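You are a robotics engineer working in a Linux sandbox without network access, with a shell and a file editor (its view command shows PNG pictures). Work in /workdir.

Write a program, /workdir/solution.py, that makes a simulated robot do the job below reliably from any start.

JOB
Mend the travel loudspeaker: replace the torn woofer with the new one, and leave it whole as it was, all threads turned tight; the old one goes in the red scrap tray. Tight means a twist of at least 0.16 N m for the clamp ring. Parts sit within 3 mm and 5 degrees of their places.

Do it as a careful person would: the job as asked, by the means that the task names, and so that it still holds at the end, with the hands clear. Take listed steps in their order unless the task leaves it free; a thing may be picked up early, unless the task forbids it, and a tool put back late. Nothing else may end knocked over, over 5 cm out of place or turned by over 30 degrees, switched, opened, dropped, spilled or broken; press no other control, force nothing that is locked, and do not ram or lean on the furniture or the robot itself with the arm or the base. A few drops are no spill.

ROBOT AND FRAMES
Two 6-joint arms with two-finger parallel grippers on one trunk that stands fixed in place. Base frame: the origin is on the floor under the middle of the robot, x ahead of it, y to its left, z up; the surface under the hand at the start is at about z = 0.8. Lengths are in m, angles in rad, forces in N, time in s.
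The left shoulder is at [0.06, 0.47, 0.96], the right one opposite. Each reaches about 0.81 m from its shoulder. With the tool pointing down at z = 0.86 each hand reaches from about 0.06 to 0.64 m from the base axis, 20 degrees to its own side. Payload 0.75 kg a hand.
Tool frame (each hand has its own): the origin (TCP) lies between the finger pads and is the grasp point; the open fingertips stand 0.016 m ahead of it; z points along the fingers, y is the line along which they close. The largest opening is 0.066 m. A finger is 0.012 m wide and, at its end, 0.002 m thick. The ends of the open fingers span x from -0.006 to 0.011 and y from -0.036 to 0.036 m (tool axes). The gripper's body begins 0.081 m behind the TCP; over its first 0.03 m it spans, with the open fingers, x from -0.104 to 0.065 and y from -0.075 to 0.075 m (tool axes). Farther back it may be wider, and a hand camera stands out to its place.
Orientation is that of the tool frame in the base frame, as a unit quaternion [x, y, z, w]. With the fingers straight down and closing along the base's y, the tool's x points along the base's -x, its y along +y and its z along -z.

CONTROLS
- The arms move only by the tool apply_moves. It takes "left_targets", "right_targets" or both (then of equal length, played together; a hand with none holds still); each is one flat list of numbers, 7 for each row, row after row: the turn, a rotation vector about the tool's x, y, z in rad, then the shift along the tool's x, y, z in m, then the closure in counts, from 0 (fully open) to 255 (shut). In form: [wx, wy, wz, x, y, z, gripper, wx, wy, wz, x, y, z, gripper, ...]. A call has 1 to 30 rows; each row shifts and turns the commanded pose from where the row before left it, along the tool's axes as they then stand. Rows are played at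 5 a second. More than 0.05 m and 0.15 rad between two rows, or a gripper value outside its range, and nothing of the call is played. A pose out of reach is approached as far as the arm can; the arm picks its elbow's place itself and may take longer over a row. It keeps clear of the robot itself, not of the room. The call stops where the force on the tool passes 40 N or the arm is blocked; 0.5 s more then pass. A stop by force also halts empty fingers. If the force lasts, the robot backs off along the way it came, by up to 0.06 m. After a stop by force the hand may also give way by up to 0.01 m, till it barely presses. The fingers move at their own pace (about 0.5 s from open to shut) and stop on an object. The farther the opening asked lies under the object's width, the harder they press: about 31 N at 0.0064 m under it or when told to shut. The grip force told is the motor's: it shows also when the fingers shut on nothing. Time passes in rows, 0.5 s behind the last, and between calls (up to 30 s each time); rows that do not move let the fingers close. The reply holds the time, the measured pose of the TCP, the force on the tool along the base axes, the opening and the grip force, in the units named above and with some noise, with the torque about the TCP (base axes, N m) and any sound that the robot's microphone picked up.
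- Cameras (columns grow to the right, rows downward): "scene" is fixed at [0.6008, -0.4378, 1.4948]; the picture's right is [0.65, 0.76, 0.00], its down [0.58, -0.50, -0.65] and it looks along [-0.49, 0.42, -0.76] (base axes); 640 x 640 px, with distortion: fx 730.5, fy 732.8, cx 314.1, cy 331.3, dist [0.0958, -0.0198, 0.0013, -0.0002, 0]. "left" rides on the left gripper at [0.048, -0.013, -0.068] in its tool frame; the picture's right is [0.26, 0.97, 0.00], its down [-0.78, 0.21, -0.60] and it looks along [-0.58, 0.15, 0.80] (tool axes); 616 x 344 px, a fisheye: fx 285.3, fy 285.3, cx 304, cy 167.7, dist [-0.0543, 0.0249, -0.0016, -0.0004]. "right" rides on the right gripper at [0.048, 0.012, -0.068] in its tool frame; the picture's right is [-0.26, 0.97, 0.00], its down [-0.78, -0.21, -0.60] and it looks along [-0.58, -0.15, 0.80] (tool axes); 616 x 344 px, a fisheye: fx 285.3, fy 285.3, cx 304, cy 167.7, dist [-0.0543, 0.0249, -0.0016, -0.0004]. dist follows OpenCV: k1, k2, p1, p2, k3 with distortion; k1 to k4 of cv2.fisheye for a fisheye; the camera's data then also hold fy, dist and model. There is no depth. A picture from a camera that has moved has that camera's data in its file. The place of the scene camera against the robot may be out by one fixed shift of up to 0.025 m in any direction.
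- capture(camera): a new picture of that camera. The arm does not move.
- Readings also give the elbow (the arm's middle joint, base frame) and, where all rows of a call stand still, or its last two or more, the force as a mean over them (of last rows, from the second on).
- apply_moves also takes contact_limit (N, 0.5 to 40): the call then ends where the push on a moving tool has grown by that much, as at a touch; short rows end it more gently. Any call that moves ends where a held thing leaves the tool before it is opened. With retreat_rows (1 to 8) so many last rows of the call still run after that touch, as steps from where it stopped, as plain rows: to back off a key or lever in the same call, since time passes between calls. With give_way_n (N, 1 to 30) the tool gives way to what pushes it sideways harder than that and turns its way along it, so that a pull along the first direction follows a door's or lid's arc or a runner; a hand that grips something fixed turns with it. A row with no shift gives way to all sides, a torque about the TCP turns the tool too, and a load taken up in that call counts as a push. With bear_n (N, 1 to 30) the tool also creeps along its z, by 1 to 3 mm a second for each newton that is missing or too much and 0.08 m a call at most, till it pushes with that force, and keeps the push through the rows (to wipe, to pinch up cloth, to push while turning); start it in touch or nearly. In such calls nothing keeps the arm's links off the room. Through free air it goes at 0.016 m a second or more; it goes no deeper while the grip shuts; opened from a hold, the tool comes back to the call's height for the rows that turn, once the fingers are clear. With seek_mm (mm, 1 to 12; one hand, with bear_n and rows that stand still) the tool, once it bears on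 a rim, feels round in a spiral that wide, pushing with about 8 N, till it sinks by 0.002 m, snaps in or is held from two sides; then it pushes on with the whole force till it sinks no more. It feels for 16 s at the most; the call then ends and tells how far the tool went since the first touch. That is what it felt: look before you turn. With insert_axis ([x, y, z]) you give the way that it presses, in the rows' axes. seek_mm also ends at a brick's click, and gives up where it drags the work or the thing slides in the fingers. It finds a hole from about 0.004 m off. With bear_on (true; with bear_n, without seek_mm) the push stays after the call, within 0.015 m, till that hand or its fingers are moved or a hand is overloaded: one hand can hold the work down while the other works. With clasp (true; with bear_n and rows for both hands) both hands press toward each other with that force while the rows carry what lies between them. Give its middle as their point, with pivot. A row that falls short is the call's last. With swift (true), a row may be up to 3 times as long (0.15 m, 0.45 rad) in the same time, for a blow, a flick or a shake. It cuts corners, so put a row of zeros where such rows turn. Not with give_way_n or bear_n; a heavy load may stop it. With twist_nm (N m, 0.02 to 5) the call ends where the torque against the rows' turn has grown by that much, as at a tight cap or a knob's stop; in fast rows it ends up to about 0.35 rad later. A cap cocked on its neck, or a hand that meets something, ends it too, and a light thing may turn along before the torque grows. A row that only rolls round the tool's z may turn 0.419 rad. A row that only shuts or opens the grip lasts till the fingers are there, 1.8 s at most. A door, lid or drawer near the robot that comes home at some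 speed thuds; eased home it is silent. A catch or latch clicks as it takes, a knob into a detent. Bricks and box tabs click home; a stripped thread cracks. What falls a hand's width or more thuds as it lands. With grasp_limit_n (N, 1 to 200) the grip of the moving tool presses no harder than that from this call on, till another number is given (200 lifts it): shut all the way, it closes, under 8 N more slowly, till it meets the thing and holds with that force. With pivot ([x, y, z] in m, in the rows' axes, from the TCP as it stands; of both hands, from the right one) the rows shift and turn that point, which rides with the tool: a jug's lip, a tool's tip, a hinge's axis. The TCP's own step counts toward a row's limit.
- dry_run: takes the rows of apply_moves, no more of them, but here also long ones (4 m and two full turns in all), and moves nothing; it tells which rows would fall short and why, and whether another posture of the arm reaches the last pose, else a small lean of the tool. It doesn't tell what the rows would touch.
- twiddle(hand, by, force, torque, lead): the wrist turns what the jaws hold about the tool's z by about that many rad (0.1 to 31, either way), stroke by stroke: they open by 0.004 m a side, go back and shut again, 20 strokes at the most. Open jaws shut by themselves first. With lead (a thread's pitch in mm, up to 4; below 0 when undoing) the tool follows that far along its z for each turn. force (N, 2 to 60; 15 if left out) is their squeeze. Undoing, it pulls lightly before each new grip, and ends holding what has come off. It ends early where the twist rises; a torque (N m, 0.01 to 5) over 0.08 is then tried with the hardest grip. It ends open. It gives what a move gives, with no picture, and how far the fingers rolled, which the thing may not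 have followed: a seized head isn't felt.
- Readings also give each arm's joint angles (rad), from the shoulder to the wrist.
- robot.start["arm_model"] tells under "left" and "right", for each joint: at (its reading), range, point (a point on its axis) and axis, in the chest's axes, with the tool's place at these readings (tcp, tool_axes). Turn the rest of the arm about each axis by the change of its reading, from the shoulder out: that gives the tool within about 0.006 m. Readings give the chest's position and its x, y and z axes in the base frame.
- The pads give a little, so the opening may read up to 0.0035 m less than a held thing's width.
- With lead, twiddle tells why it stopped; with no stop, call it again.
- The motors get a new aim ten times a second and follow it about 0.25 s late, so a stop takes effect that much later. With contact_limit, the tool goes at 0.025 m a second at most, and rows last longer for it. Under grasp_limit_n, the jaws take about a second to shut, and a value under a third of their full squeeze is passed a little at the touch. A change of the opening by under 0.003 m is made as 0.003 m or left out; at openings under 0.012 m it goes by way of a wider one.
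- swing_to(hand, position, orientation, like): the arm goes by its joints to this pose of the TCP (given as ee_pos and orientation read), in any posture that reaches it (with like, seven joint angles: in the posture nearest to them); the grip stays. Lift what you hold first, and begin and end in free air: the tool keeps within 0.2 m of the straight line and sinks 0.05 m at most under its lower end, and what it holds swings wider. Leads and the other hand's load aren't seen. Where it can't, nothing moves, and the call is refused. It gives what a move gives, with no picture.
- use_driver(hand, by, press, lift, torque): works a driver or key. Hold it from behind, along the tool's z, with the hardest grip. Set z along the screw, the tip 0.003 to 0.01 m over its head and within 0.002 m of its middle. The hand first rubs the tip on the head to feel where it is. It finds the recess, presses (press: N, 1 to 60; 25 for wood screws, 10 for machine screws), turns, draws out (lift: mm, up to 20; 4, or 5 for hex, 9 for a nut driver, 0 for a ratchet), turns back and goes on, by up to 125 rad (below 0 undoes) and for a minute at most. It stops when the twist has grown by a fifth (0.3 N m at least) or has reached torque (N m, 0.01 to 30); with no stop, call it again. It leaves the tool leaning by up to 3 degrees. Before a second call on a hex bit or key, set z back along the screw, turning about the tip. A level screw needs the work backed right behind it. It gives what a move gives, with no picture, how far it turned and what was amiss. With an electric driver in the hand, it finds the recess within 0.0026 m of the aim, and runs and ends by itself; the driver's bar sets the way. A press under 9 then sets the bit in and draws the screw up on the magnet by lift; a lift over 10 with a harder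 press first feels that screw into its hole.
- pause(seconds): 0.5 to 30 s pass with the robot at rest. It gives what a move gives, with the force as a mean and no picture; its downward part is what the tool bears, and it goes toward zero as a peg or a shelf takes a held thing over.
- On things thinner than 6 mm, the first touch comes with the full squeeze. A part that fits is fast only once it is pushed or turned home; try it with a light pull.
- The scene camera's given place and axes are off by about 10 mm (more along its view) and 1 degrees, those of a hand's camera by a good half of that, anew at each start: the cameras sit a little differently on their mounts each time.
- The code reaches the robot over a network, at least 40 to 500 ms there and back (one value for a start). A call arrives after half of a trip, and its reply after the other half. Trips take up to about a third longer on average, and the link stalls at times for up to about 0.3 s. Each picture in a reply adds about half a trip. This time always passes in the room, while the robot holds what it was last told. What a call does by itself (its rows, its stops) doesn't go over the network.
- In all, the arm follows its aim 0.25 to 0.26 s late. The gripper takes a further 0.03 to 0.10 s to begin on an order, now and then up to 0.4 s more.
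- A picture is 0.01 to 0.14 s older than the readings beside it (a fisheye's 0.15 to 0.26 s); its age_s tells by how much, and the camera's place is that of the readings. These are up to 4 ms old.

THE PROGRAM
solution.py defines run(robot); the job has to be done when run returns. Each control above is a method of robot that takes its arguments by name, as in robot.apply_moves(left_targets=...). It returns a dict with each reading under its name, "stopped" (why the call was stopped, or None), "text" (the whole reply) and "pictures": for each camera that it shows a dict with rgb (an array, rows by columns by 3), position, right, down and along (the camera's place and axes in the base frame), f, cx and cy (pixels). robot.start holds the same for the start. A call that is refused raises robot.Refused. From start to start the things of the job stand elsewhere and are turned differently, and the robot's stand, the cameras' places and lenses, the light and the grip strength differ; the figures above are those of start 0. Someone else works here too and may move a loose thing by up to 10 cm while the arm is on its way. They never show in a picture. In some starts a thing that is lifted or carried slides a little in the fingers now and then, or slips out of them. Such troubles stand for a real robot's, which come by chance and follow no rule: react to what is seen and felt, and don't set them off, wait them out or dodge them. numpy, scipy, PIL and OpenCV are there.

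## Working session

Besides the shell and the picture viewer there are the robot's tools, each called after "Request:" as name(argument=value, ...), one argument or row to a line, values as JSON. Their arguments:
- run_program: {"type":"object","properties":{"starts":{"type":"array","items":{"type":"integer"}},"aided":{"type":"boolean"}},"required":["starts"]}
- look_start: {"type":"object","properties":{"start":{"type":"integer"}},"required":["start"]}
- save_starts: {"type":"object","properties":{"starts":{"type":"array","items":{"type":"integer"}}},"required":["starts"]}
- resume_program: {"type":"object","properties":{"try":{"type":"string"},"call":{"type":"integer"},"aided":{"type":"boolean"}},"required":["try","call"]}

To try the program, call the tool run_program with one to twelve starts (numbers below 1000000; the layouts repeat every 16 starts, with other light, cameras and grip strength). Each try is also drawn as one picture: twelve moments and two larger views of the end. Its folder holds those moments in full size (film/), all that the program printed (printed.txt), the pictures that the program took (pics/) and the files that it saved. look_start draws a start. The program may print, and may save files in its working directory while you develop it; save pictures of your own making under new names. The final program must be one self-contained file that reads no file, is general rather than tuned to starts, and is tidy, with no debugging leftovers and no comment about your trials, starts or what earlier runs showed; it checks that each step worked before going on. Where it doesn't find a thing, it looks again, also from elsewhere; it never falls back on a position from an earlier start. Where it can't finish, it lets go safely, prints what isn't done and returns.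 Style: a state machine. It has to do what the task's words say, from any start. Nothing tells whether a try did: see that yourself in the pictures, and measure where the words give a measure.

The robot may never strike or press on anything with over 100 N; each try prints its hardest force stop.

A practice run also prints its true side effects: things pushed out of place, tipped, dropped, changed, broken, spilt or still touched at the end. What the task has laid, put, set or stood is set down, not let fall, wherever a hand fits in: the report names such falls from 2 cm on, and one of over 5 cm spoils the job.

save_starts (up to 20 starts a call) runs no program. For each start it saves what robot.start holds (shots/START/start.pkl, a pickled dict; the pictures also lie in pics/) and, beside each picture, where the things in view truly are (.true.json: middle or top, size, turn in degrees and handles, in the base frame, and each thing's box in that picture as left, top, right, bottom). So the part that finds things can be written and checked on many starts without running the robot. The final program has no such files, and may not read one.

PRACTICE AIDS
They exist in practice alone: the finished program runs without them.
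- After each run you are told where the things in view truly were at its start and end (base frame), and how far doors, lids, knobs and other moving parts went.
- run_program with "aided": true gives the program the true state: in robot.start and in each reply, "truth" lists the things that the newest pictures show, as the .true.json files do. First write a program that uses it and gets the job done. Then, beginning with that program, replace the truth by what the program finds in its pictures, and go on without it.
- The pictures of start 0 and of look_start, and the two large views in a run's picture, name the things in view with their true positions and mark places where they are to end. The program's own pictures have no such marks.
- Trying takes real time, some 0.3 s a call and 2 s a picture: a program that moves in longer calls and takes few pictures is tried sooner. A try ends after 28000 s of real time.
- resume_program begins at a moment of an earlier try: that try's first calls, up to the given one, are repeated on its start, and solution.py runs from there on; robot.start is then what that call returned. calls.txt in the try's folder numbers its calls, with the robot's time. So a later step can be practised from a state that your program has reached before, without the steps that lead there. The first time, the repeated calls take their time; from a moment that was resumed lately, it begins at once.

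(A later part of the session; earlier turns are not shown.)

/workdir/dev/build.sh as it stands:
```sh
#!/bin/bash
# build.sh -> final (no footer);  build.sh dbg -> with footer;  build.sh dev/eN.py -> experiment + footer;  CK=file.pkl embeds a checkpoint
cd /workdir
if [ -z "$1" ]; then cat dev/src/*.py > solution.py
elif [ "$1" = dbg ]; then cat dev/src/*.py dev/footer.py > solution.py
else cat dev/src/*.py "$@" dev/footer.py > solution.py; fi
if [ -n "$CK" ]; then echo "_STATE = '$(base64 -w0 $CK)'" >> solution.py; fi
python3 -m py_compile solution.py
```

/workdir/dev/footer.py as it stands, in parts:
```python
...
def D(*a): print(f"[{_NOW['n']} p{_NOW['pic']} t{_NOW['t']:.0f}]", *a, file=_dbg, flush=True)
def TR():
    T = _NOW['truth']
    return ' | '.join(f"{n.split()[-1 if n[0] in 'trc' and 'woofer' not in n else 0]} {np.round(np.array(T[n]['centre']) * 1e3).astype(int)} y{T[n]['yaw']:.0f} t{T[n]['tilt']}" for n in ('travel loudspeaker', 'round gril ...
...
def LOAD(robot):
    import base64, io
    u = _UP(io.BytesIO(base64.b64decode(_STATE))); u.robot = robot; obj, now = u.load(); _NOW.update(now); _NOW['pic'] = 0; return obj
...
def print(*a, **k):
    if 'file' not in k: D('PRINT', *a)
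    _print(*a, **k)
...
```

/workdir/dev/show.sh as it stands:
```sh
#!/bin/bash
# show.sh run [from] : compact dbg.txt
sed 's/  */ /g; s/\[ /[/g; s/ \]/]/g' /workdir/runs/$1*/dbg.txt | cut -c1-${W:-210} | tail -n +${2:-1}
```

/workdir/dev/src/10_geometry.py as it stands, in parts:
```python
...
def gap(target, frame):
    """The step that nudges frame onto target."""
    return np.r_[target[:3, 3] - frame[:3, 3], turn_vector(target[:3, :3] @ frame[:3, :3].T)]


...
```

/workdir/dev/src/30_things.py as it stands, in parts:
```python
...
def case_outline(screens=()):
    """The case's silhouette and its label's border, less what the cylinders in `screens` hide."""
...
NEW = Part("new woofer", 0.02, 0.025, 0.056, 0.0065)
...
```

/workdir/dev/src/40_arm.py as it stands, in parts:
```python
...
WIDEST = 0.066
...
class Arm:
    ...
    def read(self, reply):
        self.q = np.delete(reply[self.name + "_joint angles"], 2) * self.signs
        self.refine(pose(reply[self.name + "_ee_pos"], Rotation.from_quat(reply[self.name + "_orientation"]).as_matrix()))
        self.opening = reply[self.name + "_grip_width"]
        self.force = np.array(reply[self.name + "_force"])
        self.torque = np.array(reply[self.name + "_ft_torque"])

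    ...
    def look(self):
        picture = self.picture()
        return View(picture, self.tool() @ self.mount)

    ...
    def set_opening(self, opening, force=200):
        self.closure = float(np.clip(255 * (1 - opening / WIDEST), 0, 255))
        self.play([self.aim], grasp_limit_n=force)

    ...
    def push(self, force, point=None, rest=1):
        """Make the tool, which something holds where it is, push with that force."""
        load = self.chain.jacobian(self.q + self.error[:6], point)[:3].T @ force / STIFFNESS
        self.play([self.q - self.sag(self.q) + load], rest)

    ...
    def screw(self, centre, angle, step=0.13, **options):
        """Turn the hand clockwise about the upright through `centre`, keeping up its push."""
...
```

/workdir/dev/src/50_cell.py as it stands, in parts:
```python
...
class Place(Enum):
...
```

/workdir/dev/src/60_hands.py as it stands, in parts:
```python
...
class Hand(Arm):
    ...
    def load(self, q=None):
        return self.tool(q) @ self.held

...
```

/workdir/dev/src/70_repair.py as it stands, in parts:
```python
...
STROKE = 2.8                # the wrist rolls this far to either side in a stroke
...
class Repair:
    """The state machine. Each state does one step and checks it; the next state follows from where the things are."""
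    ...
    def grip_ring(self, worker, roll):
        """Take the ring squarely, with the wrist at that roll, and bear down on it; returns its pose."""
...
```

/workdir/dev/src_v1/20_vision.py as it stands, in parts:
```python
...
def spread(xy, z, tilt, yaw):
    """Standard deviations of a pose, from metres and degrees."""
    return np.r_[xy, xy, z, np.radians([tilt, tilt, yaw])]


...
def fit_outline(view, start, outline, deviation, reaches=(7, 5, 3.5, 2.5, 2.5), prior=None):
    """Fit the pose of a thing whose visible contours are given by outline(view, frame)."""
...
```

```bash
    def tighten(self):
        worker = self.nearest(self.cell.case[:3, 3])
        for _ in range(6):
            ring = self.grip_ring(worker, -STROKE)
            if worker.screw(ring[:3, 3], 2 * STROKE, twist_nm=0.12) and self.try_twist(worker):
                worker.release()
                worker.rise(0.02)
                self.check_seat(worker, RING, -0.002, 0.0018, 0.002, 5)
                self.done.add(State.TIGHTEN)
                return
        self.done.discard(State.SEAT_RING)
        raise Trouble("the ring has not taken the thread")

    def try_twist(self, worker):
        """Turn the ring on in small steps; tells whether it takes the full twist."""
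        ring = self.grip_ring(worker, 0.0)
        rest = worker.torque[2]
        for _ in range(14):
            worker.screw(ring[:3, 3], 0.02)
            if worker.torque[2] - rest > RING_TWIST:
                return True
        return False

    def fit_grille(self):
        targets = turns_of(self.cell.seat(GRILLE), 6)
        hand = self.fetch(GRILLE, targets)
        hand.lower(self.aim_at_case(hand, targets, 0.025) @ pose(Z * 0.004))
        hand.let_go()
        self.cell.where[GRILLE] = Place.CASE
        hand.rise()
        self.check_seat(hand, GRILLE, -0.002, 0.012, 0.003, 8)
        self.done.add(State.FIT_GRILLE)

    def press_grille(self):
        cell = self.cell
        top = cell.seat(GRILLE)[:3, 3]
        stance = easiest(press for hand in self.hands for press in hand.presses(top, LEANS, cell.solids([SPEAKER])))
        if stance is None:
            raise Trouble("the grille is out of reach")
        hand, axes = stance.hand, stance.tool[:3, :3]
        hand.other.park()
        hand.hover(stance.tool, 0.03)
        top = hand.sight(GRILLE, 0.03)[:3, 3]
        hand.set_opening(0.0)
        hand.touch(placed(top, axes, TIP))
        hand.heard = ""
        for force in range(12, 40, 4):
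            hand.push(-Z * force, top)
            if "click" in hand.heard:
                break
        hand.rise()
        hand.set_opening(WIDEST)
        self.check_seat(hand, GRILLE, -0.0012, 0.0012, 0.002, 3)
        self.done.add(State.PRESS_GRILLE)

    def check(self):
        for hand in self.hands:
            hand.park()
        self.done.add(State.CHECK)


def run(robot):
    Repair(robot).run()
E
python3 - <<'E'
p='/workdir/dev/src/60_hands.py'; s=open(p).read()
s=s.replace('''        self.part = None
        self.held = None ''','''        self.sightings = 0
        self.part = None
        self.held = None ''')
s=s.replace('''    def reach_for(self, part, stance):''','''    def touch(self, tool):
        self.settle(shifted(tool, Z * 0.008), 0.001, 0.002, tries=4)
        self.move(shifted(tool, -Z * 0.002), step=0.003, rest=1)

    def reach_for(self, part, stance):''')
open(p,'w').write(s)
p='/workdir/dev/src/50_cell.py'; s=open(p).read()
s=s.replace('''        view.frame = arm.tool() @ arm.mount
''','''        view.frame = arm.tool() @ arm.mount
        arm.sightings += 1
''')
open(p,'w').write(s)
p='/workdir/dev/footer.py'; s=open(p).read()
s=s.replace('''_run = run
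''','''_step = Repair.step
def _step2(s, state):
    CK(s, state.name); D('=====', state.name, TR()); _step(s, state)
Repair.step = _step2
_print = print
def print(*a, **k):
    if 'file' not in k: D('PRINT', *a)
    _print(*a, **k)
def _run(robot):
    if '_STATE' not in globals(): return Repair(robot).run()
    r = LOAD(robot)
    for h in r.hands: h.relax = lambda h=h: h.__dict__.pop('relax')
    r.run()
''')
open(p,'w').write(s)
E
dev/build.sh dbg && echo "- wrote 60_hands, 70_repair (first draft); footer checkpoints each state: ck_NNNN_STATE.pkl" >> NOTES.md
cat > dev/fake.py <<'E'
exec(open('/workdir/dev/lab.py').read())
class FakeRobot:
    class Refused(Exception): pass
    def __init__(s, st): s.start = st
def fake_cell(s):
    st,d=shot(s); r=Repair(FakeRobot(st)); c=r.cell
    c.note(SPEAKER,true_case(d)); t=d.get('scrap tray') or d['red scrap tray']
    c.note(TRAY,flat_pose(*t['centre'],np.radians(t['yaw']))); c.note(NEW,pose(d['new woofer']['centre']))
    v=View(st['pictures']['scene']); seen=find_case(v); v.frame=shifted(v.frame,gap(c.case,seen.frame)[:3]); c.map_bench(v)
    return r,c
def ang(s):
    t=s.tool; h=heading_of(t); l=np.arctan2(t[:2,2]@[np.cos(h),np.sin(h)],-t[2,2])
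    return f"{s.hand.name[0]} h{np.degrees(h):.0f} l{np.degrees(l):.0f} c{s.cost:.2f}"
E
python3 - <<'E'
exec(open('/workdir/dev/fake.py').read())
for s in range(16):
    r,c=fake_cell(s); t=time.time(); out=[s]
    o=overreach(c,c.case[:3,3])
    if o>0.008:
        sh=plan_slide(c,0); out.append(f"slide {(sh[:2]*1e3).round()}"); c.case=shifted(c.case,sh)
    p=plan_pull(c)
    out.append('pull '+(f"{ang(p[0])} hold {ang(p[1])} x{p[2][0]} gap {ball_gap(p[0].balls,p[1].balls)*1e3:.0f}" if p else 'NONE'))
    t1=time.time()-t
    c.where[GRILLE]=c.where[RING]=Place.HAND
    p=plan_move(c,TORN,c.frame_of(TORN),turns_of(c.frames[TRAY]@pose(Z*.005))); out.append('torn '+(ang(p) if p else 'NONE'))
    c.where[TORN]=Place.HAND
    p=plan_move(c,NEW,c.frame_of(NEW),turns_of(c.seat(NEW))); out.append('new '+(ang(p) if p else 'NONE'))
    print(*out,f'{t1:.1f} {time.time()-t:.1f}s',sep=' | ')
E
```

```text
0 | slide [-16.  24.] | pull l h135 l-45 c0.81 hold r h-30 l-30 c0.52 x0.043 gap 23 | torn r h15 l0 c0.16 | new r h15 l-10 c0.16 | 0.2 0.6s
1 | pull l h165 l-15 c0.16 hold r h-60 l-45 c0.90 x0.043 gap 24 | torn l h-45 l0 c0.16 | new r h60 l-10 c0.13 | 1.0 1.4s
2 | pull l h135 l-30 c0.38 hold r h-90 l-30 c0.38 x0.053 gap 23 | torn l h105 l-20 c0.44 | new r h30 l0 c0.16 | 0.4 0.8s
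3 | pull l h165 l-15 c0.16 hold r h-75 l-45 c0.92 x0.043 gap 21 | torn l h-60 l-10 c0.13 | new l h90 l-20 c0.41 | 0.4 0.8s
4 | slide [-28.   8.] | pull l h105 l-15 c0.16 hold r h-120 l-45 c1.02 x0.043 gap 22 | torn l h75 l-10 c0.23 | new l h135 l-20 c0.48 | 0.2 0.5s
5 | pull l h150 l-15 c0.17 hold r h-75 l-45 c0.92 x0.043 gap 23 | torn l h-45 l-10 c0.14 | new r h15 l0 c0.17 | 1.0 1.4s
6 | pull l h135 l-30 c0.43 hold r h-90 l-30 c0.38 x0.053 gap 24 | torn r h30 l-10 c0.22 | new r h60 l-10 c0.13 | 0.3 0.7s
7 | pull l h165 l-15 c0.15 hold r h-60 l-45 c0.91 x0.043 gap 22 | torn l h30 l-10 c0.22 | new r h45 l-10 c0.14 | 0.9 1.3s
8 | pull l h-165 l-15 c0.16 hold r h-30 l-45 c0.88 x0.043 gap 20 | torn l h180 l-10 c0.24 | new r h45 l-10 c0.13 | 0.7 1.1s
9 | slide [-12.   8.] | pull l h120 l-15 c0.18 hold r h-105 l-45 c0.91 x0.043 gap 21 | torn l h75 l-10 c0.24 | new NONE | 0.2 0.5s
10 | pull l h135 l-30 c0.37 hold r h-90 l-30 c0.41 x0.053 gap 22 | torn r h75 l-10 c0.17 | new r h30 l-10 c0.13 | 0.3 0.7s
11 | pull l h135 l-15 c0.18 hold r h-90 l-45 c1.03 x0.043 gap 21 | torn l h-45 l-10 c0.14 | new l h-45 l0 c0.15 | 0.7 1.1s
12 | pull l h135 l-15 c0.18 hold r h-90 l-45 c0.97 x0.043 gap 22 | torn l h-45 l0 c0.18 | new l h-30 l0 c0.16 | 0.9 1.4s
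13 | slide [-8. -4.] | pull l h135 l-30 c0.46 hold r h-90 l-30 c0.37 x0.053 gap 24 | torn l h135 l-30 c0.91 | new r h105 l-10 c0.22 | 0.2 0.4s
14 | slide [-12.  12.] | pull l h75 l-15 c0.15 hold r h-165 l-45 c0.93 x0.043 gap 20 | torn l h-150 l-10 c0.23 | new r h150 l-20 c0.61 | 0.5 0.8sTraceback (most recent call last):
  File "<stdin>", line 3, in <module>
  File "<string>", line 8, in fake_cell
KeyError: 'centre'
```

Request:
run_program(
  starts=[12],
  aided=true,
)

```text
start 12: the program ran to its end; ended at 779 s after 526 calls; force stops 0; side effects: ts case is still touched; ts grille is still touched; picture: runs/031_start12/film.png
truly, at the start (base frame, m): travel loudspeaker middle [0.349, -0.016, 0.824], turned -83.0 degrees; new woofer middle [0.248, 0.019, 0.812], turned 157.0 degrees; clamp ring middle [0.345, 0.015, 0.851], turned -83.0 degrees; round grille middle [0.345, 0.015, 0.852], turned -83.0 degrees; torn woofer middle [0.345, 0.015, 0.843], turned -83.0 degrees; red scrap tray top [0.34, 0.14, 0.804], turned -87.0 degrees; scrap tray middle [0.34, 0.14, 0.812], turned -87.0 degrees; index card middle [0.59, 0.165, 0.801], turned 0.0 degrees; rubber stamp middle [0.695, 0.135, 0.833], turned -90.0 degrees; fault note middle [0.66, 0.02, 0.802], turned -82.0 degrees; bottom cover middle [0.651, -0.1, 0.802], turned -88.0 degrees; ink pad middle [0.75, 0.195, 0.805], turned -90.0 degrees
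truly, at the end (base frame, m): travel loudspeaker middle [0.236, 0.03, 0.825], turned -53.0 degrees; new woofer middle [0.207, 0.052, 0.827], turned 142.0 degrees; clamp ring middle [0.203, 0.052, 0.833], turned 54.0 degrees; round grille middle [0.202, 0.052, 0.834], turned -54.0 degrees; torn woofer middle [0.339, 0.137, 0.816], turned -88.0 degrees; red scrap tray top [0.342, 0.138, 0.804], turned -87.0 degrees; scrap tray middle [0.342, 0.138, 0.812], turned -87.0 degrees; index card middle [0.59, 0.165, 0.801], turned 0.0 degrees
truly, parts that move: glue drying box power key slides from 0 (shut) to 2 (open) mm: -0 at the start, -0 to -0 on the way, -0 at the end
turn the clamp ring tight: the fingers have not closed on the clamp ring
turn the clamp ring tight: the speaker has moved
press the grille home: the loudspeaker is not where it was
press the grille home: the loudspeaker is not where it was
press the grille home: the right arm was stopped: out of reach
press the grille home: the right arm was stopped: out of reach
press the grille home: the right arm was stopped: out of reach
press the grille home: the right arm was stopped: out of reach
press the grille home: the right arm was stopped: out of reach
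press the grille home: the right arm was stopped: out of reach
press the grille home: the right arm was stopped: out of reach
press the grille home: the right arm was stopped: out of reach
Not finished: could not press the grille home.
```

```bash
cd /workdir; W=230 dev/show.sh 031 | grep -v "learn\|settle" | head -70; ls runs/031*
```

```text
[2 p0 t2] ===== SEARCH loudspeaker [349 -16 824] y-83 t0 | grille [345 15 852] y-83 t0 | ring [345 15 851] y-83 t0 | torn [345 15 843] y-83 t0 | new [248 19 812] y157 t0
[3 p1 t2] ===== CALIBRATE loudspeaker [349 -16 824] y-83 t0 | grille [345 15 852] y-83 t0 | ring [345 15 851] y-83 t0 | torn [345 15 843] y-83 t0 | new [248 19 812] y157 t0
[17 p7 t40] ===== PULL_GRILLE loudspeaker [349 -16 824] y-83 t0 | grille [345 15 852] y-83 t0 | ring [345 15 851] y-83 t0 | torn [345 15 843] y-83 t0 | new [248 19 812] y157 t0
[41 p10 t84] >> apply_moves ['heard: pop']
[56 p12 t112] ===== UNSCREW loudspeaker [349 -16 824] y-83 t0 | grille [452 120 810] y1 t0 | ring [345 15 851] y-83 t0 | torn [345 14 843] y-83 t0 | new [248 19 812] y157 t0
[134 p27 t240] ===== SCRAP loudspeaker [349 -16 824] y-83 t0 | grille [452 120 810] y1 t0 | ring [413 58 808] y17 t0 | torn [345 14 843] y-83 t0 | new [248 19 812] y157 t0
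[157 p32 t270] ===== INSERT loudspeaker [349 -17 824] y-83 t0 | grille [452 120 810] y1 t0 | ring [413 58 808] y17 t0 | torn [339 137 816] y-88 t0 | new [248 19 812] y157 t0
[189 p38 t314] ===== SEAT_RING loudspeaker [349 -17 824] y-83 t0 | grille [452 120 810] y1 t0 | ring [413 58 808] y17 t0 | torn [339 137 816] y-88 t0 | new [346 14 843] y163 t0
[220 p44 t356] ===== TIGHTEN loudspeaker [349 -17 824] y-83 t0 | grille [452 120 810] y1 t0 | ring [345 14 856] y-1 t0 | torn [339 137 816] y-88 t0 | new [346 14 843] y163 t0
[250 p49 t407] PRINT turn the clamp ring tight: the fingers have not closed on the clamp ring
[256 p49 t414] ===== TIGHTEN loudspeaker [246 29 823] y-39 t4 | grille [452 120 810] y1 t0 | ring [220 48 851] y79 t4 | torn [339 137 816] y-88 t0 | new [220 48 840] y163 t4
[258 p50 t416] PRINT turn the clamp ring tight: the speaker has moved
[264 p50 t421] ===== TIGHTEN loudspeaker [246 29 823] y-39 t4 | grille [452 120 810] y1 t0 | ring [220 48 851] y79 t4 | torn [339 137 816] y-88 t0 | new [220 48 840] y163 t4
[307 p58 t495] >> apply_moves ['stopped in row 16 (left hand): the torque grew by the amount asked; the commanded pose is now the measured one']
[328 p61 t517] ===== FIT_GRILLE loudspeaker [242 29 823] y-48 t4 | grille [452 120 810] y1 t0 | ring [219 52 848] y47 t4 | torn [339 137 816] y-88 t0 | new [219 52 840] y155 t4
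[351 p67 t547] ===== PRESS_GRILLE loudspeaker [241 29 822] y-48 t5 | grille [218 51 850] y-49 t5 | ring [218 52 848] y47 t5 | torn [339 137 816] y-88 t0 | new [218 52 840] y155 t5
[365 p68 t571] >> apply_moves ['heard: snap']
[371 p69 t579] PRINT press the grille home: the loudspeaker is not where it was
[377 p69 t584] ===== SEARCH loudspeaker [235 28 824] y-55 t37 | grille [202 51 834] y-56 t37 | ring [202 51 833] y52 t37 | torn [339 137 816] y-88 t0 | new [206 51 827] y140 t37
[384 p72 t605] ===== PRESS_GRILLE loudspeaker [235 28 824] y-55 t37 | grille [202 51 834] y-56 t38 | ring [203 51 833] y52 t37 | torn [339 137 816] y-88 t0 | new [207 51 827] y140 t37
[386 p73 t610] PRINT press the grille home: the loudspeaker is not where it was
[392 p73 t617] ===== SEARCH loudspeaker [236 28 824] y-55 t38 | grille [202 51 834] y-55 t38 | ring [203 51 833] y53 t38 | torn [339 137 816] y-88 t0 | new [207 51 827] y141 t38
[400 p77 t631] ===== PRESS_GRILLE loudspeaker [236 28 824] y-54 t38 | grille [202 51 834] y-55 t38 | ring [203 51 833] y53 t38 | torn [339 137 816] y-88 t0 | new [207 51 827] y141 t38
[409 p78 t643] >> apply_moves ["right hand out of reach, approached as far as the arm can: row 1 (row 1: the arm would meet the robot's body; short by 0.01 m and 0.017 rad)"]
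[410 p78 t644] PRINT press the grille home: the right arm was stopped: out of reach
[416 p78 t651] ===== PRESS_GRILLE loudspeaker [236 29 825] y-54 t38 | grille [202 51 834] y-55 t38 | ring [203 51 833] y53 t38 | torn [339 137 816] y-88 t0 | new [207 51 827] y141 t38
[424 p79 t660] >> apply_moves ["right hand out of reach, approached as far as the arm can: row 1 (row 1: the arm would meet the robot's body; short by 0.013 m and 0.017 rad)"]
[425 p79 t661] PRINT press the grille home: the right arm was stopped: out of reach
[431 p79 t668] ===== PRESS_GRILLE loudspeaker [236 29 825] y-54 t38 | grille [202 52 834] y-55 t38 | ring [203 52 833] y53 t38 | torn [339 137 816] y-88 t0 | new [207 51 827] y141 t38
[439 p80 t678] >> apply_moves ["right hand out of reach, approached as far as the arm can: row 1 (row 1: the arm would meet the robot's body; short by 0.014 m and 0.017 rad)"]
[440 p80 t679] PRINT press the grille home: the right arm was stopped: out of reach
[446 p80 t686] ===== PRESS_GRILLE loudspeaker [236 29 825] y-54 t38 | grille [202 52 834] y-55 t38 | ring [203 52 833] y54 t38 | torn [339 137 816] y-88 t0 | new [207 52 827] y141 t38
[455 p81 t696] >> apply_moves ["right hand out of reach, approached as far as the arm can: row 1 (row 1: the arm would meet the robot's body; short by 0.014 m and 0.017 rad)"]
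[456 p81 t697] PRINT press the grille home: the right arm was stopped: out of reach
[462 p81 t704] ===== PRESS_GRILLE loudspeaker [236 29 825] y-54 t38 | grille [202 52 834] y-54 t38 | ring [203 52 833] y54 t38 | torn [339 137 816] y-88 t0 | new [207 52 827] y142 t38
[472 p82 t716] >> apply_moves ["right hand out of reach, approached as far as the arm can: row 1 (row 1: the arm would meet the robot's body; short by 0.014 m and 0.017 rad)"]
[473 p82 t717] PRINT press the grille home: the right arm was stopped: out of reach
[479 p82 t724] ===== PRESS_GRILLE loudspeaker [236 29 825] y-54 t38 | grille [202 52 834] y-54 t38 | ring [203 52 833] y54 t38 | torn [339 137 816] y-88 t0 | new [207 52 827] y142 t38
[488 p83 t734] >> apply_moves ["right hand out of reach, approached as far as the arm can: row 1 (row 1: the arm would meet the robot's body; short by 0.011 m and 0.017 rad)"]
[489 p83 t735] PRINT press the grille home: the right arm was stopped: out of reach
[495 p83 t742] ===== PRESS_GRILLE loudspeaker [236 29 825] y-53 t38 | grille [202 52 834] y-54 t38 | ring [203 52 833] y54 t38 | torn [339 137 816] y-88 t0 | new [207 52 827] y142 t38
[504 p84 t754] >> apply_moves ["right hand out of reach, approached as far as the arm can: row 1 (row 1: the arm would meet the robot's body; short by 0.015 m and 0.017 rad)"]
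[505 p84 t754] PRINT press the grille home: the right arm was stopped: out of reach
[511 p84 t762] ===== PRESS_GRILLE loudspeaker [236 29 825] y-53 t38 | grille [202 52 834] y-54 t38 | ring [203 52 833] y54 t38 | torn [339 137 816] y-88 t0 | new [207 52 827] y142 t38
[519 p85 t771] >> apply_moves ["right hand out of reach, approached as far as the arm can: row 1 (row 1: the arm would meet the robot's body; short by 0.02 m and 0.035 rad)"]
[520 p85 t772] PRINT press the grille home: the right arm was stopped: out of reach
[526 p85 t778] PRINT Not finished: could not press the grille home.
calls.txt
ck_0002_SEARCH.pkl
ck_0003_CALIBRATE.pkl
ck_0017_PULL_GRILLE.pkl
ck_0056_UNSCREW.pkl
ck_0134_SCRAP.pkl
ck_0157_INSERT.pkl
ck_0189_SEAT_RING.pkl
ck_0220_TIGHTEN.pkl
ck_0256_TIGHTEN.pkl
ck_0264_TIGHTEN.pkl
ck_0328_FIT_GRILLE.pkl
ck_0351_PRESS_GRILLE.pkl
ck_0377_SEARCH.pkl
ck_0384_PRESS_GRILLE.pkl
ck_0392_SEARCH.pkl
ck_0400_PRESS_GRILLE.pkl
ck_0416_PRESS_GRILLE.pkl
ck_0431_PRESS_GRILLE.pkl
ck_0446_PRESS_GRILLE.pkl
ck_0462_PRESS_GRILLE.pkl
ck_0479_PRESS_GRILLE.pkl
ck_0495_PRESS_GRILLE.pkl
ck_0511_PRESS_GRILLE.pkl
dbg.txt
film
film.png
log.pkl
pics
printed.txt
solution.py
```

View /workdir/runs/031_start12/film.png

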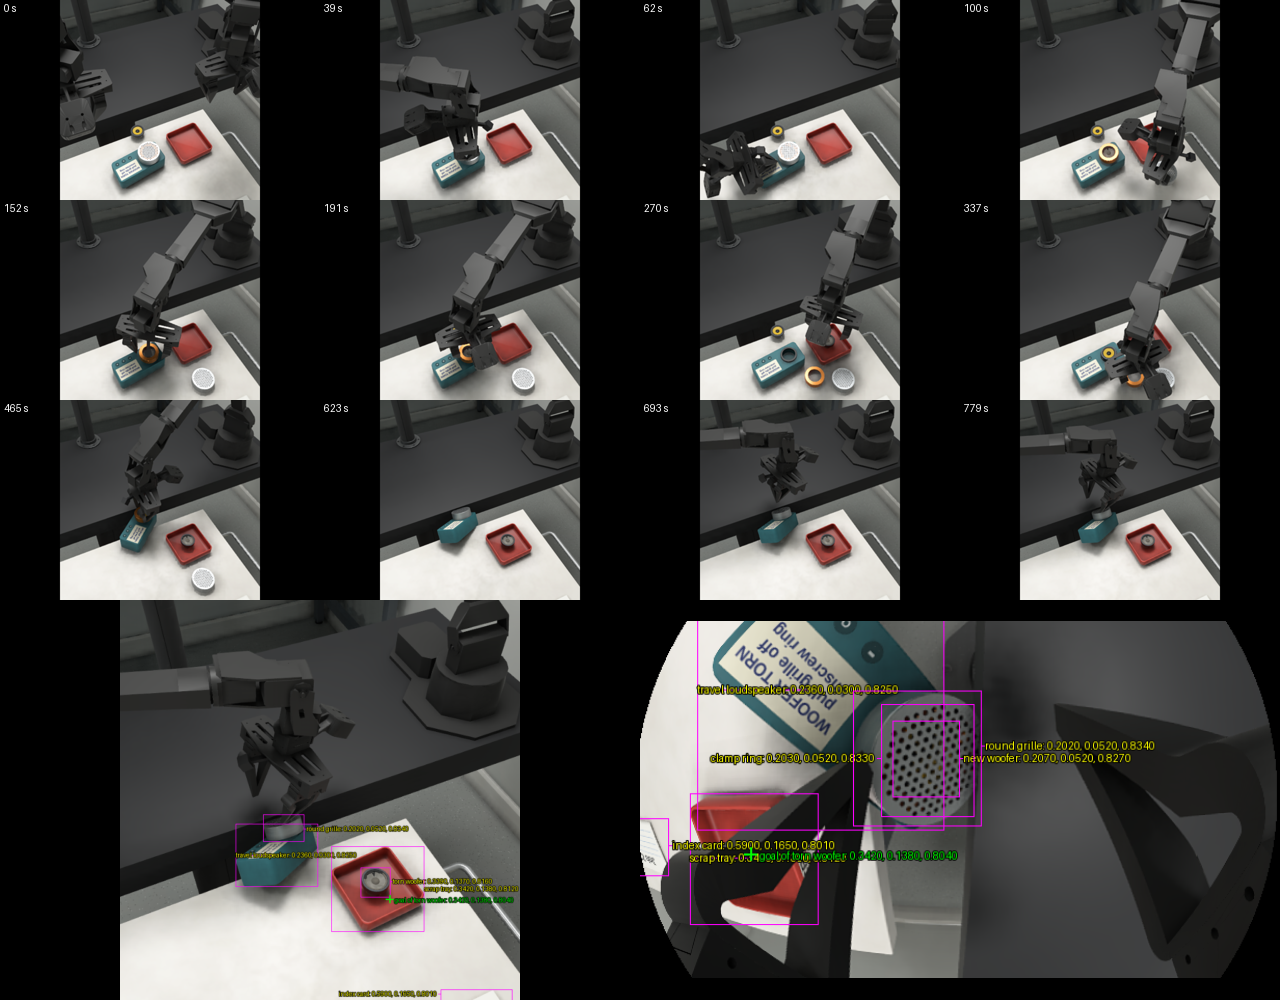

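```bash
cd /workdir; cat > dev/calls.py <<'E'
# calls.py RUN from to [arm]: compact per-call readings
import sys,pickle,glob,numpy as np
np.set_printoptions(precision=1,suppress=True,linewidth=220)
d=glob.glob(f'/workdir/runs/{sys.argv[1]}*')[0]; LOG,V=pickle.load(open(d+'/log.pkl','rb'))
first=int(open(d+'/dbg.txt').readline().split()[0][1:]); off=first if first>2 else 0
a,b=int(sys.argv[2]),int(sys.argv[3]); last={}
for i,(m,k,r) in enumerate(LOG,1+off):
    if not a<=i<=b: continue
    if m=='capture':
        T={t['name']:t for t in r.get('truth') or [] if 'centre' in t}
        s=' | '.join(f"{n.split()[-1 if 'woofer' not in n else 0][:5]} {np.round(np.array(T[n]['centre'])*1e3).astype(int)} y{T[n]['yaw']:.0f} t{T[n]['tilt']}" for n in ('travel loudspeaker','round grille','clamp ring','torn woofer','new woofer') if n in T and (last.get(n)!=(T[n]['centre'],T[n]['yaw'])))
        for n in T: last[n]=(T[n]['centre'],T[n]['yaw'])
        print(i,'look',k['camera'][0],' '.join(s.split())); continue
    arm=sys.argv[4] if len(sys.argv)>4 else k.get('hand') or ('left' if 'left_targets' in k else 'right')
    rows=np.reshape(k.get(arm+'_targets',[]),(-1,7))
    o={x:y for x,y in k.items() if x in('twist_nm','grasp_limit_n')}
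    s=f"{i} {m[:5]} {arm[0]} n{len(rows)} t{r['t']:.0f} p{np.array(r[arm+'_ee_pos'])*1e3} q5 {r[arm+'_joint angles'][6]:.2f} F{np.round(r[arm+'_force']).astype(int)} Tz{r[arm+'_ft_torque'][2]:.2f} w{r[arm+'_grip_width']*1e3:.1f} {o or ''} {(r['stopped'] or '')[:60]} {r.get('heard') or ''}"
    print(' '.join(s.split()))
E
python3 dev/calls.py 031 205 250
```

```text
205 apply l n8 t342 p[349.3 15.8 898. ] q5 0.70 F[0 1 1] Tz0.01 w50.2
206 look l louds [349 -17 824] y-83 t0 | grill [452 120 810] y1 t0 | ring [345 11 886] y-3 t1 | torn [339 137 816] y-88 t0 | new [346 14 843] y163 t0
207 apply l n2 t344 p[349.7 16.2 890.1] q5 0.73 F[ 1 -4 1] Tz-0.01 w50.2
208 apply l n2 t345 p[349.9 16.5 889.9] q5 0.73 F[ 1 -1 1] Tz0.00 w50.2
209 apply l n2 t346 p[349.4 18.1 885.7] q5 0.73 F[ 3 -4 1] Tz-0.01 w50.2
210 look l ring [345 13 874] y-1 t1
211 apply l n2 t347 p[349.2 18.6 885.8] q5 0.73 F[ 1 0 -2] Tz-0.03 w50.2
212 apply l n2 t348 p[350.4 17.4 877.9] q5 0.73 F[ 0 -1 2] Tz0.02 w50.2
213 apply l n2 t349 p[350.4 18.6 877.8] q5 0.73 F[ 2 -2 0] Tz-0.01 w50.2
214 apply l n2 t350 p[350.4 18.7 877.7] q5 0.73 F[ 2 -1 0] Tz0.01 w50.2
215 apply l n2 t351 p[350.3 18.5 877.6] q5 0.73 F[ 0 -1 0] Tz0.01 w50.2
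216 apply l n2 t352 p[349.8 18. 876.4] q5 0.73 F[ 2 -3 1] Tz0.01 w50.2
217 apply l n2 t353 p[350. 18.9 876.6] q5 0.73 F[-2 2 -2] Tz-0.01 w50.2
218 apply l n1 t354 p[350.1 18.7 877. ] q5 0.73 F[-2 4 -1] Tz-0.03 w66.0 {'grasp_limit_n': 200}
219 apply l n4 t356 p[350.9 17.7 885.9] q5 0.73 F[-1 2 -1] Tz0.01 w66.0
220 look l ring [345 14 856] y-1 t0
221 apply l n22 t362 p[348.3 17.9 894.3] q5 2.80 F[ 0 -1 2] Tz-0.03 w66.0
222 look l 
223 apply l n5 t363 p[346.3 18.9 884.8] q5 2.81 F[ 0 -1 1] Tz-0.01 w66.0
224 look l 
225 look l 
226 apply l n2 t365 p[347.1 18.3 870.7] q5 2.80 F[ 1 -1 2] Tz-0.05 w66.0
227 apply l n2 t366 p[348.1 19.1 870.5] q5 2.80 F[0 1 0] Tz0.02 w66.0
228 apply l n2 t367 p[348.4 18.9 869.4] q5 2.80 F[ 2 -4 1] Tz0.01 w66.0
229 apply l n2 t368 p[347.8 20.1 869. ] q5 2.81 F[ 1 -2 0] Tz0.01 w66.0
230 apply l n2 t369 p[345.6 21.6 866.8] q5 2.81 F[ 2 -3 1] Tz0.03 w66.0
231 apply l n2 t370 p[345.5 19.7 866.9] q5 2.80 F[-1 2 0] Tz0.02 w66.0
232 apply l n2 t371 p[347. 20.1 867.1] q5 2.80 F[0 0 0] Tz0.03 w66.0
233 apply l n2 t372 p[347.3 20.8 867.2] q5 2.80 F[-1 3 -1] Tz0.00 w66.0
234 apply l n1 t374 p[347.4 20.7 867.4] q5 2.80 F[1 0 0] Tz0.00 w49.8 {'grasp_limit_n': 4}
235 apply l n2 t375 p[347.4 20.7 867.4] q5 2.80 F[ 0 -1 0] Tz-0.01 w49.1 {'grasp_limit_n': 200}
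236 apply l n2 t376 p[347.3 20.9 867.4] q5 2.80 F[-2 6 8] Tz0.02 w49.1
237 look l louds [349 -16 824] y-83 t0 | new [345 14 843] y163 t0
238 apply l n30 t383 p[347.7 19.4 866.5] q5 -1.02 F[-4 6 10] Tz0.06 w49.1 {'twist_nm': 0.12}
239 apply l n15 t387 p[347.4 20.5 865.4] q5 -2.79 F[ 1 -1 15] Tz0.00 w49.3 {'twist_nm': 0.12}
240 apply l n2 t388 p[346.7 20.3 866.2] q5 -2.78 F[-4 5 0] Tz-0.02 w49.1
241 apply l n1 t390 p[345.4 19.8 867. ] q5 -2.79 F[ 1 -2 1] Tz0.01 w66.0 {'grasp_limit_n': 200}
242 apply l n20 t394 p[347.7 17.5 871.4] q5 2.80 F[-1 3 0] Tz0.00 w66.0
243 look l louds [288 1 824] y-53 t0 | ring [270 26 854] y68 t0 | new [270 26 843] y151 t0
244 apply l n6 t397 p[272.1 30.5 863.3] q5 2.90 F[ 2 -5 0] Tz-0.04 w66.0
245 apply l n2 t398 p[271. 32.3 863.4] q5 2.91 F[-2 2 0] Tz0.02 w66.0
246 apply l n2 t399 p[270.3 31.4 863.2] q5 2.90 F[ 1 -2 0] Tz0.00 w66.0
247 apply l n2 t400 p[272.2 32.1 863.1] q5 2.90 F[0 0 0] Tz0.00 w66.0
248 apply l n2 t401 p[272.5 33.1 862.8] q5 2.90 F[ 2 -3 1] Tz-0.02 w66.0
249 apply l n1 t406 p[271.4 34. 862. ] q5 2.91 F[ 2 -2 1] Tz0.01 w0.0 {'grasp_limit_n': 4}
250 apply l n2 t407 p[271.3 34.1 861.9] q5 2.91 F[ 1 -2 -1] Tz0.00 w0.0 {'grasp_limit_n': 200}
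```

```bash
cd /workdir; python3 dev/calls.py 031 76 100 | grep -v "n2 t"; tail -n +238 runs/031*/calls.txt | head -6 | cut -c1-200; cat > solution.py <<'E'
import numpy as np
def T(r):
    T={t['name']:t for t in r['truth'] if 'centre' in t}
    return ' | '.join(f"{n[:6]} {np.round(np.array(T[n]['centre'])*1e3).astype(int)} y{T[n]['yaw']:.0f} t{T[n]['tilt']}" for n in ('travel loudspeaker','clamp ring','new woofer') if n in T)
def run(robot):
    print(T(robot.capture(camera='left')))
    for i in range(5):
        r=robot.apply_moves(left_targets=[0,0,-5.59/20,0,0,0,0]*4)
        print(r['left_ee_pos'],r['left_joint angles'][6],T(robot.capture(camera='left')))
E
python3 - <<'E'
import pickle,numpy as np
L,V=pickle.load(open('/workdir/runs/031_start12/log.pkl','rb')); print(L[241][1]['left_targets'][:7])
E
```

```text
76 look l louds [349 -16 824] y-83 t0 | grill [452 120 810] y1 t0 | ring [345 15 851] y-64 t0 | torn [345 15 843] y-83 t0 | new [248 19 812] y157 t0
77 apply l n30 t142 p[350.1 21.5 862.3] q5 1.49 F[ 0 0 15] Tz-0.05 w49.0
78 apply l n11 t145 p[347.7 22.6 862.4] q5 2.79 F[-5 7 8] Tz-0.05 w49.0
80 apply l n1 t148 p[347.2 22.2 862.4] q5 2.79 F[0 0 1] Tz0.03 w66.0 {'grasp_limit_n': 200}
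81 apply l n20 t152 p[348.1 21.9 864. ] q5 -2.79 F[-1 1 0] Tz0.00 w66.0
82 look l ring [345 15 852] y-130 t0
86 apply l n1 t158 p[347.3 20.6 865. ] q5 -2.79 F[-1 0 -1] Tz-0.01 w51.0 {'grasp_limit_n': 4}
89 look l 
90 apply l n30 t167 p[348.5 20.4 865.1] q5 1.01 F[ 0 -1 16] Tz-0.06 w50.3
91 apply l n15 t171 p[348. 20.8 865.4] q5 2.79 F[-2 4 13] Tz-0.04 w50.3
93 apply l n1 t173 p[347.6 20.5 865.5] q5 2.79 F[-1 0 0] Tz-0.07 w66.0 {'grasp_limit_n': 200}
94 apply l n20 t178 p[348.4 20.2 866.5] q5 -2.80 F[ 2 -2 0] Tz0.01 w66.0
95 look l ring [346 15 854] y-170 t0 | torn [345 14 843] y-83 t0
98 apply l n1 t182 p[346.3 21.6 865.5] q5 -2.80 F[-2 2 0] Tz-0.01 w50.1 {'grasp_limit_n': 4}
238 383.1 s apply_moves
239 386.9 s apply_moves
240 387.9 s apply_moves
241 389.8 s apply_moves
242 394.5 s apply_moves
243 394.6 s capture
[4.653215275795848e-19, -3.8201053367996587e-19, -0.29391063980277315, 0.0, 0.0, 0.0, 0.0]
```

Request:
resume_program(
  try="031_start12",
  call=241,
  aided=true,
)

```text
start 12: the program ran to its end; ended at 398 s after 11 calls; force stops 0; side effects: none; picture: runs/032_start12/film.png
truly, at the start (base frame, m): travel loudspeaker middle [0.349, -0.016, 0.824], turned -83.0 degrees; new woofer middle [0.248, 0.019, 0.812], turned 157.0 degrees; clamp ring middle [0.345, 0.015, 0.851], turned -83.0 degrees; round grille middle [0.345, 0.015, 0.852], turned -83.0 degrees; torn woofer middle [0.345, 0.015, 0.843], turned -83.0 degrees; red scrap tray top [0.34, 0.14, 0.804], turned -87.0 degrees; scrap tray middle [0.34, 0.14, 0.812], turned -87.0 degrees; index card middle [0.59, 0.165, 0.801], turned 0.0 degrees; rubber stamp middle [0.695, 0.135, 0.833], turned -90.0 degrees; fault note middle [0.66, 0.02, 0.802], turned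 -82.0 degrees; bottom cover middle [0.651, -0.1, 0.802], turned -88.0 degrees; ink pad middle [0.75, 0.195, 0.805], turned -90.0 degrees
truly, at the end (base frame, m): travel loudspeaker middle [0.302, -0.022, 0.824], turned -52.0 degrees; new woofer middle [0.282, 0.003, 0.843], turned 165.0 degrees; clamp ring middle [0.283, 0.003, 0.854], turned 51.0 degrees; round grille middle [0.452, 0.12, 0.81], turned 1.0 degrees; torn woofer middle [0.339, 0.137, 0.816], turned -88.0 degrees; red scrap tray top [0.342, 0.138, 0.804], turned -87.0 degrees; scrap tray middle [0.342, 0.138, 0.812], turned -87.0 degrees; index card middle [0.59, 0.165, 0.801], turned 0.0 degrees; fault note middle [0.66, 0.02, 0.802], turned -82.0 degrees; bottom cover middle [0.651, -0.1, 0.802], turned -88.0 degrees; screw tray middle [0.6, -0.405, 0.804], turned -90.0 degrees; right-channel speaker middle [0.702, -0.392, 0.805], turned -90.0 degrees; laptop middle [0.663, -0.7, 0.813], turned -90.0 degrees
travel [316  -4 824] y-55 t0 | clamp  [298  21 854] y76 t0 | new wo [298  22 843] y-168 t0
[0.3467, 0.0179, 0.871] -1.679 travel [316  -4 824] y-55 t0 | clamp  [298  21 854] y76 t0 | new wo [298  22 843] y-168 t0
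[0.3484, 0.0185, 0.8716] -0.564 travel [302 -22 824] y-52 t0 | clamp  [283   3 854] y69 t0 | new wo [282   3 843] y165 t0
[0.3472, 0.0182, 0.8694] 0.56 travel [302 -22 824] y-52 t0 | clamp  [283   3 854] y59 t0 | new wo [282   3 843] y165 t0
[0.3467, 0.0188, 0.8696] 1.674 travel [302 -22 824] y-52 t0 | clamp  [283   3 854] y59 t0 | new wo [282   3 843] y165 t0
[0.3476, 0.0178, 0.8716] 2.791 travel [302 -22 824] y-52 t0 | clamp  [283   3 854] y51 t0 | new wo [282   3 843] y165 t0
```

```bash
cd /workdir; cat > solution.py <<'E'
import numpy as np
def T(r):
    T={t['name']:t for t in r['truth'] if 'centre' in t}
    return ' | '.join(f"{n[:3]} {np.round(np.array(T[n]['centre'])*1e3).astype(int)} y{T[n]['yaw']:.0f} t{T[n]['tilt']}" for n in ('travel loudspeaker','clamp ring','new woofer') if n in T)
def run(robot):
    print(robot.start['left_orientation'],T(robot.capture(camera='left')))
    robot.pause(seconds=3)
    print(T(robot.capture(camera='left')))
    for w in (0.046,0.0495,0.053,0.058,0.066):
        r=robot.apply_moves(left_targets=[0,0,0,0,0,0,255*(1-w/0.066)])
        print(r['left_ee_pos'],r['left_grip_width'],r['left_finger_force'],r['left_force'],T(robot.capture(camera='left')))
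E
```

```text
(no output)
```

Request:
resume_program(
  try="031_start12",
  call=240,
  aided=true,
)

```text
start 12: the program ran to its end; ended at 399 s after 13 calls; force stops 0; side effects: none; picture: runs/033_start12/film.png
truly, at the start (base frame, m): travel loudspeaker middle [0.349, -0.016, 0.824], turned -83.0 degrees; new woofer middle [0.248, 0.019, 0.812], turned 157.0 degrees; clamp ring middle [0.345, 0.015, 0.851], turned -83.0 degrees; round grille middle [0.345, 0.015, 0.852], turned -83.0 degrees; torn woofer middle [0.345, 0.015, 0.843], turned -83.0 degrees; red scrap tray top [0.34, 0.14, 0.804], turned -87.0 degrees; scrap tray middle [0.34, 0.14, 0.812], turned -87.0 degrees; index card middle [0.59, 0.165, 0.801], turned 0.0 degrees; rubber stamp middle [0.695, 0.135, 0.833], turned -90.0 degrees; fault note middle [0.66, 0.02, 0.802], turned -82.0 degrees; bottom cover middle [0.651, -0.1, 0.802], turned -88.0 degrees; ink pad middle [0.75, 0.195, 0.805], turned -90.0 degrees
truly, at the end (base frame, m): travel loudspeaker middle [0.349, -0.017, 0.824], turned -83.0 degrees; new woofer middle [0.346, 0.014, 0.843], turned 162.0 degrees; clamp ring middle [0.345, 0.014, 0.854], turned 38.0 degrees; round grille middle [0.452, 0.12, 0.81], turned 1.0 degrees; torn woofer middle [0.339, 0.137, 0.816], turned -88.0 degrees; red scrap tray top [0.342, 0.138, 0.804], turned -87.0 degrees; scrap tray middle [0.342, 0.138, 0.812], turned -87.0 degrees; index card middle [0.59, 0.165, 0.801], turned 0.0 degrees; fault note middle [0.66, 0.02, 0.802], turned -82.0 degrees; bottom cover middle [0.651, -0.1, 0.802], turned -88.0 degrees; screw tray middle [0.6, -0.405, 0.804], turned -90.0 degrees; right-channel speaker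 middle [0.702, -0.392, 0.805], turned -90.0 degrees; laptop middle [0.663, -0.7, 0.813], turned -90.0 degrees
[0.948, -0.317, -0.02, -0.015] tra [348 -16 825] y-83 t0 | cla [345  15 855] y38 t0 | new [345  15 844] y163 t0
tra [349 -17 825] y-83 t0 | cla [345  14 855] y38 t0 | new [345  14 845] y163 t0
[0.347, 0.0204, 0.8658] 0.0494 20.7 [2.1, -2.1, 2.6] tra [349 -16 824] y-83 t0 | cla [345  14 854] y38 t0 | new [346  14 844] y162 t0
[0.3465, 0.0208, 0.8659] 0.0501 1.4 [0.1, 0.8, -0.6] tra [349 -17 824] y-83 t0 | cla [345  14 854] y38 t0 | new [346  14 843] y162 t0
[0.3465, 0.0208, 0.8658] 0.053 0.1 [0.2, -0.7, -0.2] tra [349 -17 824] y-83 t0 | cla [345  14 854] y38 t0 | new [346  14 843] y162 t0
[0.3463, 0.0205, 0.8659] 0.058 0.2 [1.2, -0.9, -0.2] tra [349 -17 824] y-83 t0 | cla [345  14 854] y38 t0 | new [346  14 843] y162 t0
[0.3463, 0.0205, 0.8658] 0.066 0.0 [1.7, -1.8, -0.2] tra [349 -17 824] y-83 t0 | cla [345  14 854] y38 t0 | new [346  14 843] y162 t0
```

```bash
cd /workdir
python3 - <<'E'
p='/workdir/dev/footer.py'; s=open(p).read()
s=s.replace('''    if '_STATE' not in globals(): return Repair(robot).run()
    r = LOAD(robot)
''','''    if '_STATE' not in globals(): return Repair(robot).run()
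    r = LOAD(robot)
    if 'experiment' in globals(): return experiment(r)
''')
open(p,'w').write(s)
E
cat > dev/e30.py <<'E'
def jitter(c, P, tag, n=5):
    out = []; W = []
    for i in range(n):
        v = P.look(); s = fit_outline(v, c.case, case_outline(), spread(0.004, 0.003, 1.0, 3)); T = _NOW['truth']
        out.append(gap(s.frame, c.case) * _U); w = T.get('new woofer' if c.where[NEW] is Place.CASE else 'torn woofer')
        W.append([*(np.array(w['centre']) * 1e3), w['yaw'], w['tilt'], T['travel loudspeaker']['centre'][2] * 1e3])
    out = np.array(out); W = np.array(W)
    D(tag, 'ptp', np.round(np.ptp(out, axis=0), 2).tolist(), 'z', round(out[:, 2].mean(), 1), 'woofer ptp', np.ptp(W, axis=0).round().astype(int).tolist(), W[-1, [2, 3, 5]].tolist(), 'F', P.force[2])
def soft_open(P):
    P.set_opening(0.0, force=4); P.set_opening(0.053); P.set_opening(WIDEST)
def experiment(r):
    c = r.cell; P = c.left
    for stroke in range(3):
        ring = r.grip_ring(P, -STROKE); jitter(c, P, 'pressed')
        P.screw(ring[:3, 3], STROKE, twist_nm=0.12); jitter(c, P, 'half')
        P.screw(ring[:3, 3], STROKE, twist_nm=0.12); jitter(c, P, 'end')
        P.push(-Z * 4); jitter(c, P, 'press4')
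        P.push(0 * Z); jitter(c, P, 'unloaded')
        P.set_opening(0.0, force=12); jitter(c, P, 'grip12')
        P.set_opening(0.0, force=4); jitter(c, P, 'grip4')
        P.set_opening(0.053); jitter(c, P, 'open'); D(TR())
        P.set_opening(WIDEST)
E
CK=runs/031_start12/ck_0220_TIGHTEN.pkl dev/build.sh dev/e30.py
```

```text
(no output)
```

Request:
resume_program(
  try="031_start12",
  call=220,
  aided=true,
)

```text
start 12: the program crashed; ended at 448 s after 98 calls; force stops 0; side effects: ts ring is still touched; picture: runs/034_start12/film.png
truly, at the start (base frame, m): travel loudspeaker middle [0.349, -0.016, 0.824], turned -83.0 degrees; new woofer middle [0.248, 0.019, 0.812], turned 157.0 degrees; clamp ring middle [0.345, 0.015, 0.851], turned -83.0 degrees; round grille middle [0.345, 0.015, 0.852], turned -83.0 degrees; torn woofer middle [0.345, 0.015, 0.843], turned -83.0 degrees; red scrap tray top [0.34, 0.14, 0.804], turned -87.0 degrees; scrap tray middle [0.34, 0.14, 0.812], turned -87.0 degrees; index card middle [0.59, 0.165, 0.801], turned 0.0 degrees; rubber stamp middle [0.695, 0.135, 0.833], turned -90.0 degrees; fault note middle [0.66, 0.02, 0.802], turned -82.0 degrees; bottom cover middle [0.651, -0.1, 0.802], turned -88.0 degrees; ink pad middle [0.75, 0.195, 0.805], turned -90.0 degrees
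truly, at the end (base frame, m): travel loudspeaker middle [0.332, -0.015, 0.824], turned -99.0 degrees; new woofer middle [0.338, 0.015, 0.844], turned 146.0 degrees; clamp ring middle [0.337, 0.015, 0.853], turned 79.0 degrees; round grille middle [0.452, 0.12, 0.81], turned 1.0 degrees; torn woofer middle [0.339, 0.137, 0.816], turned -88.0 degrees; red scrap tray top [0.342, 0.138, 0.804], turned -87.0 degrees; scrap tray middle [0.342, 0.138, 0.812], turned -87.0 degrees; index card middle [0.59, 0.165, 0.801], turned 0.0 degrees; fault note middle [0.66, 0.02, 0.802], turned -82.0 degrees; bottom cover middle [0.651, -0.1, 0.802], turned -88.0 degrees; screw tray middle [0.6, -0.405, 0.804], turned -90.0 degrees; right-channel speaker middle [0.702, -0.392, 0.805], turned -90.0 degrees; laptop middle [0.663, -0.7, 0.813], turned -90.0 degrees
Traceback (most recent call last):
  File "solution.py", line 2021, in run
    try: _run(_Proxy(robot))
         ~~~~^^^^^^^^^^^^^^^
  File "solution.py", line 2017, in _run
    if 'experiment' in globals(): return experiment(r)
                                         ~~~~~~~~~~^^^
  File "solution.py", line 1947, in experiment
    P.screw(ring[:3, 3], STROKE, twist_nm=0.12); jitter(c, P, 'end')
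                                                 ~~~~~~^^^^^^^^^^^^^
  File "solution.py", line 1936, in jitter
    out.append(gap(s.frame, c.case) * _U); w = T.get('new woofer' if c.where[NEW] is Place.CASE else 'torn woofer')
                   ^^^^^^^
AttributeError: 'NoneType' object has no attribute 'frame'
```

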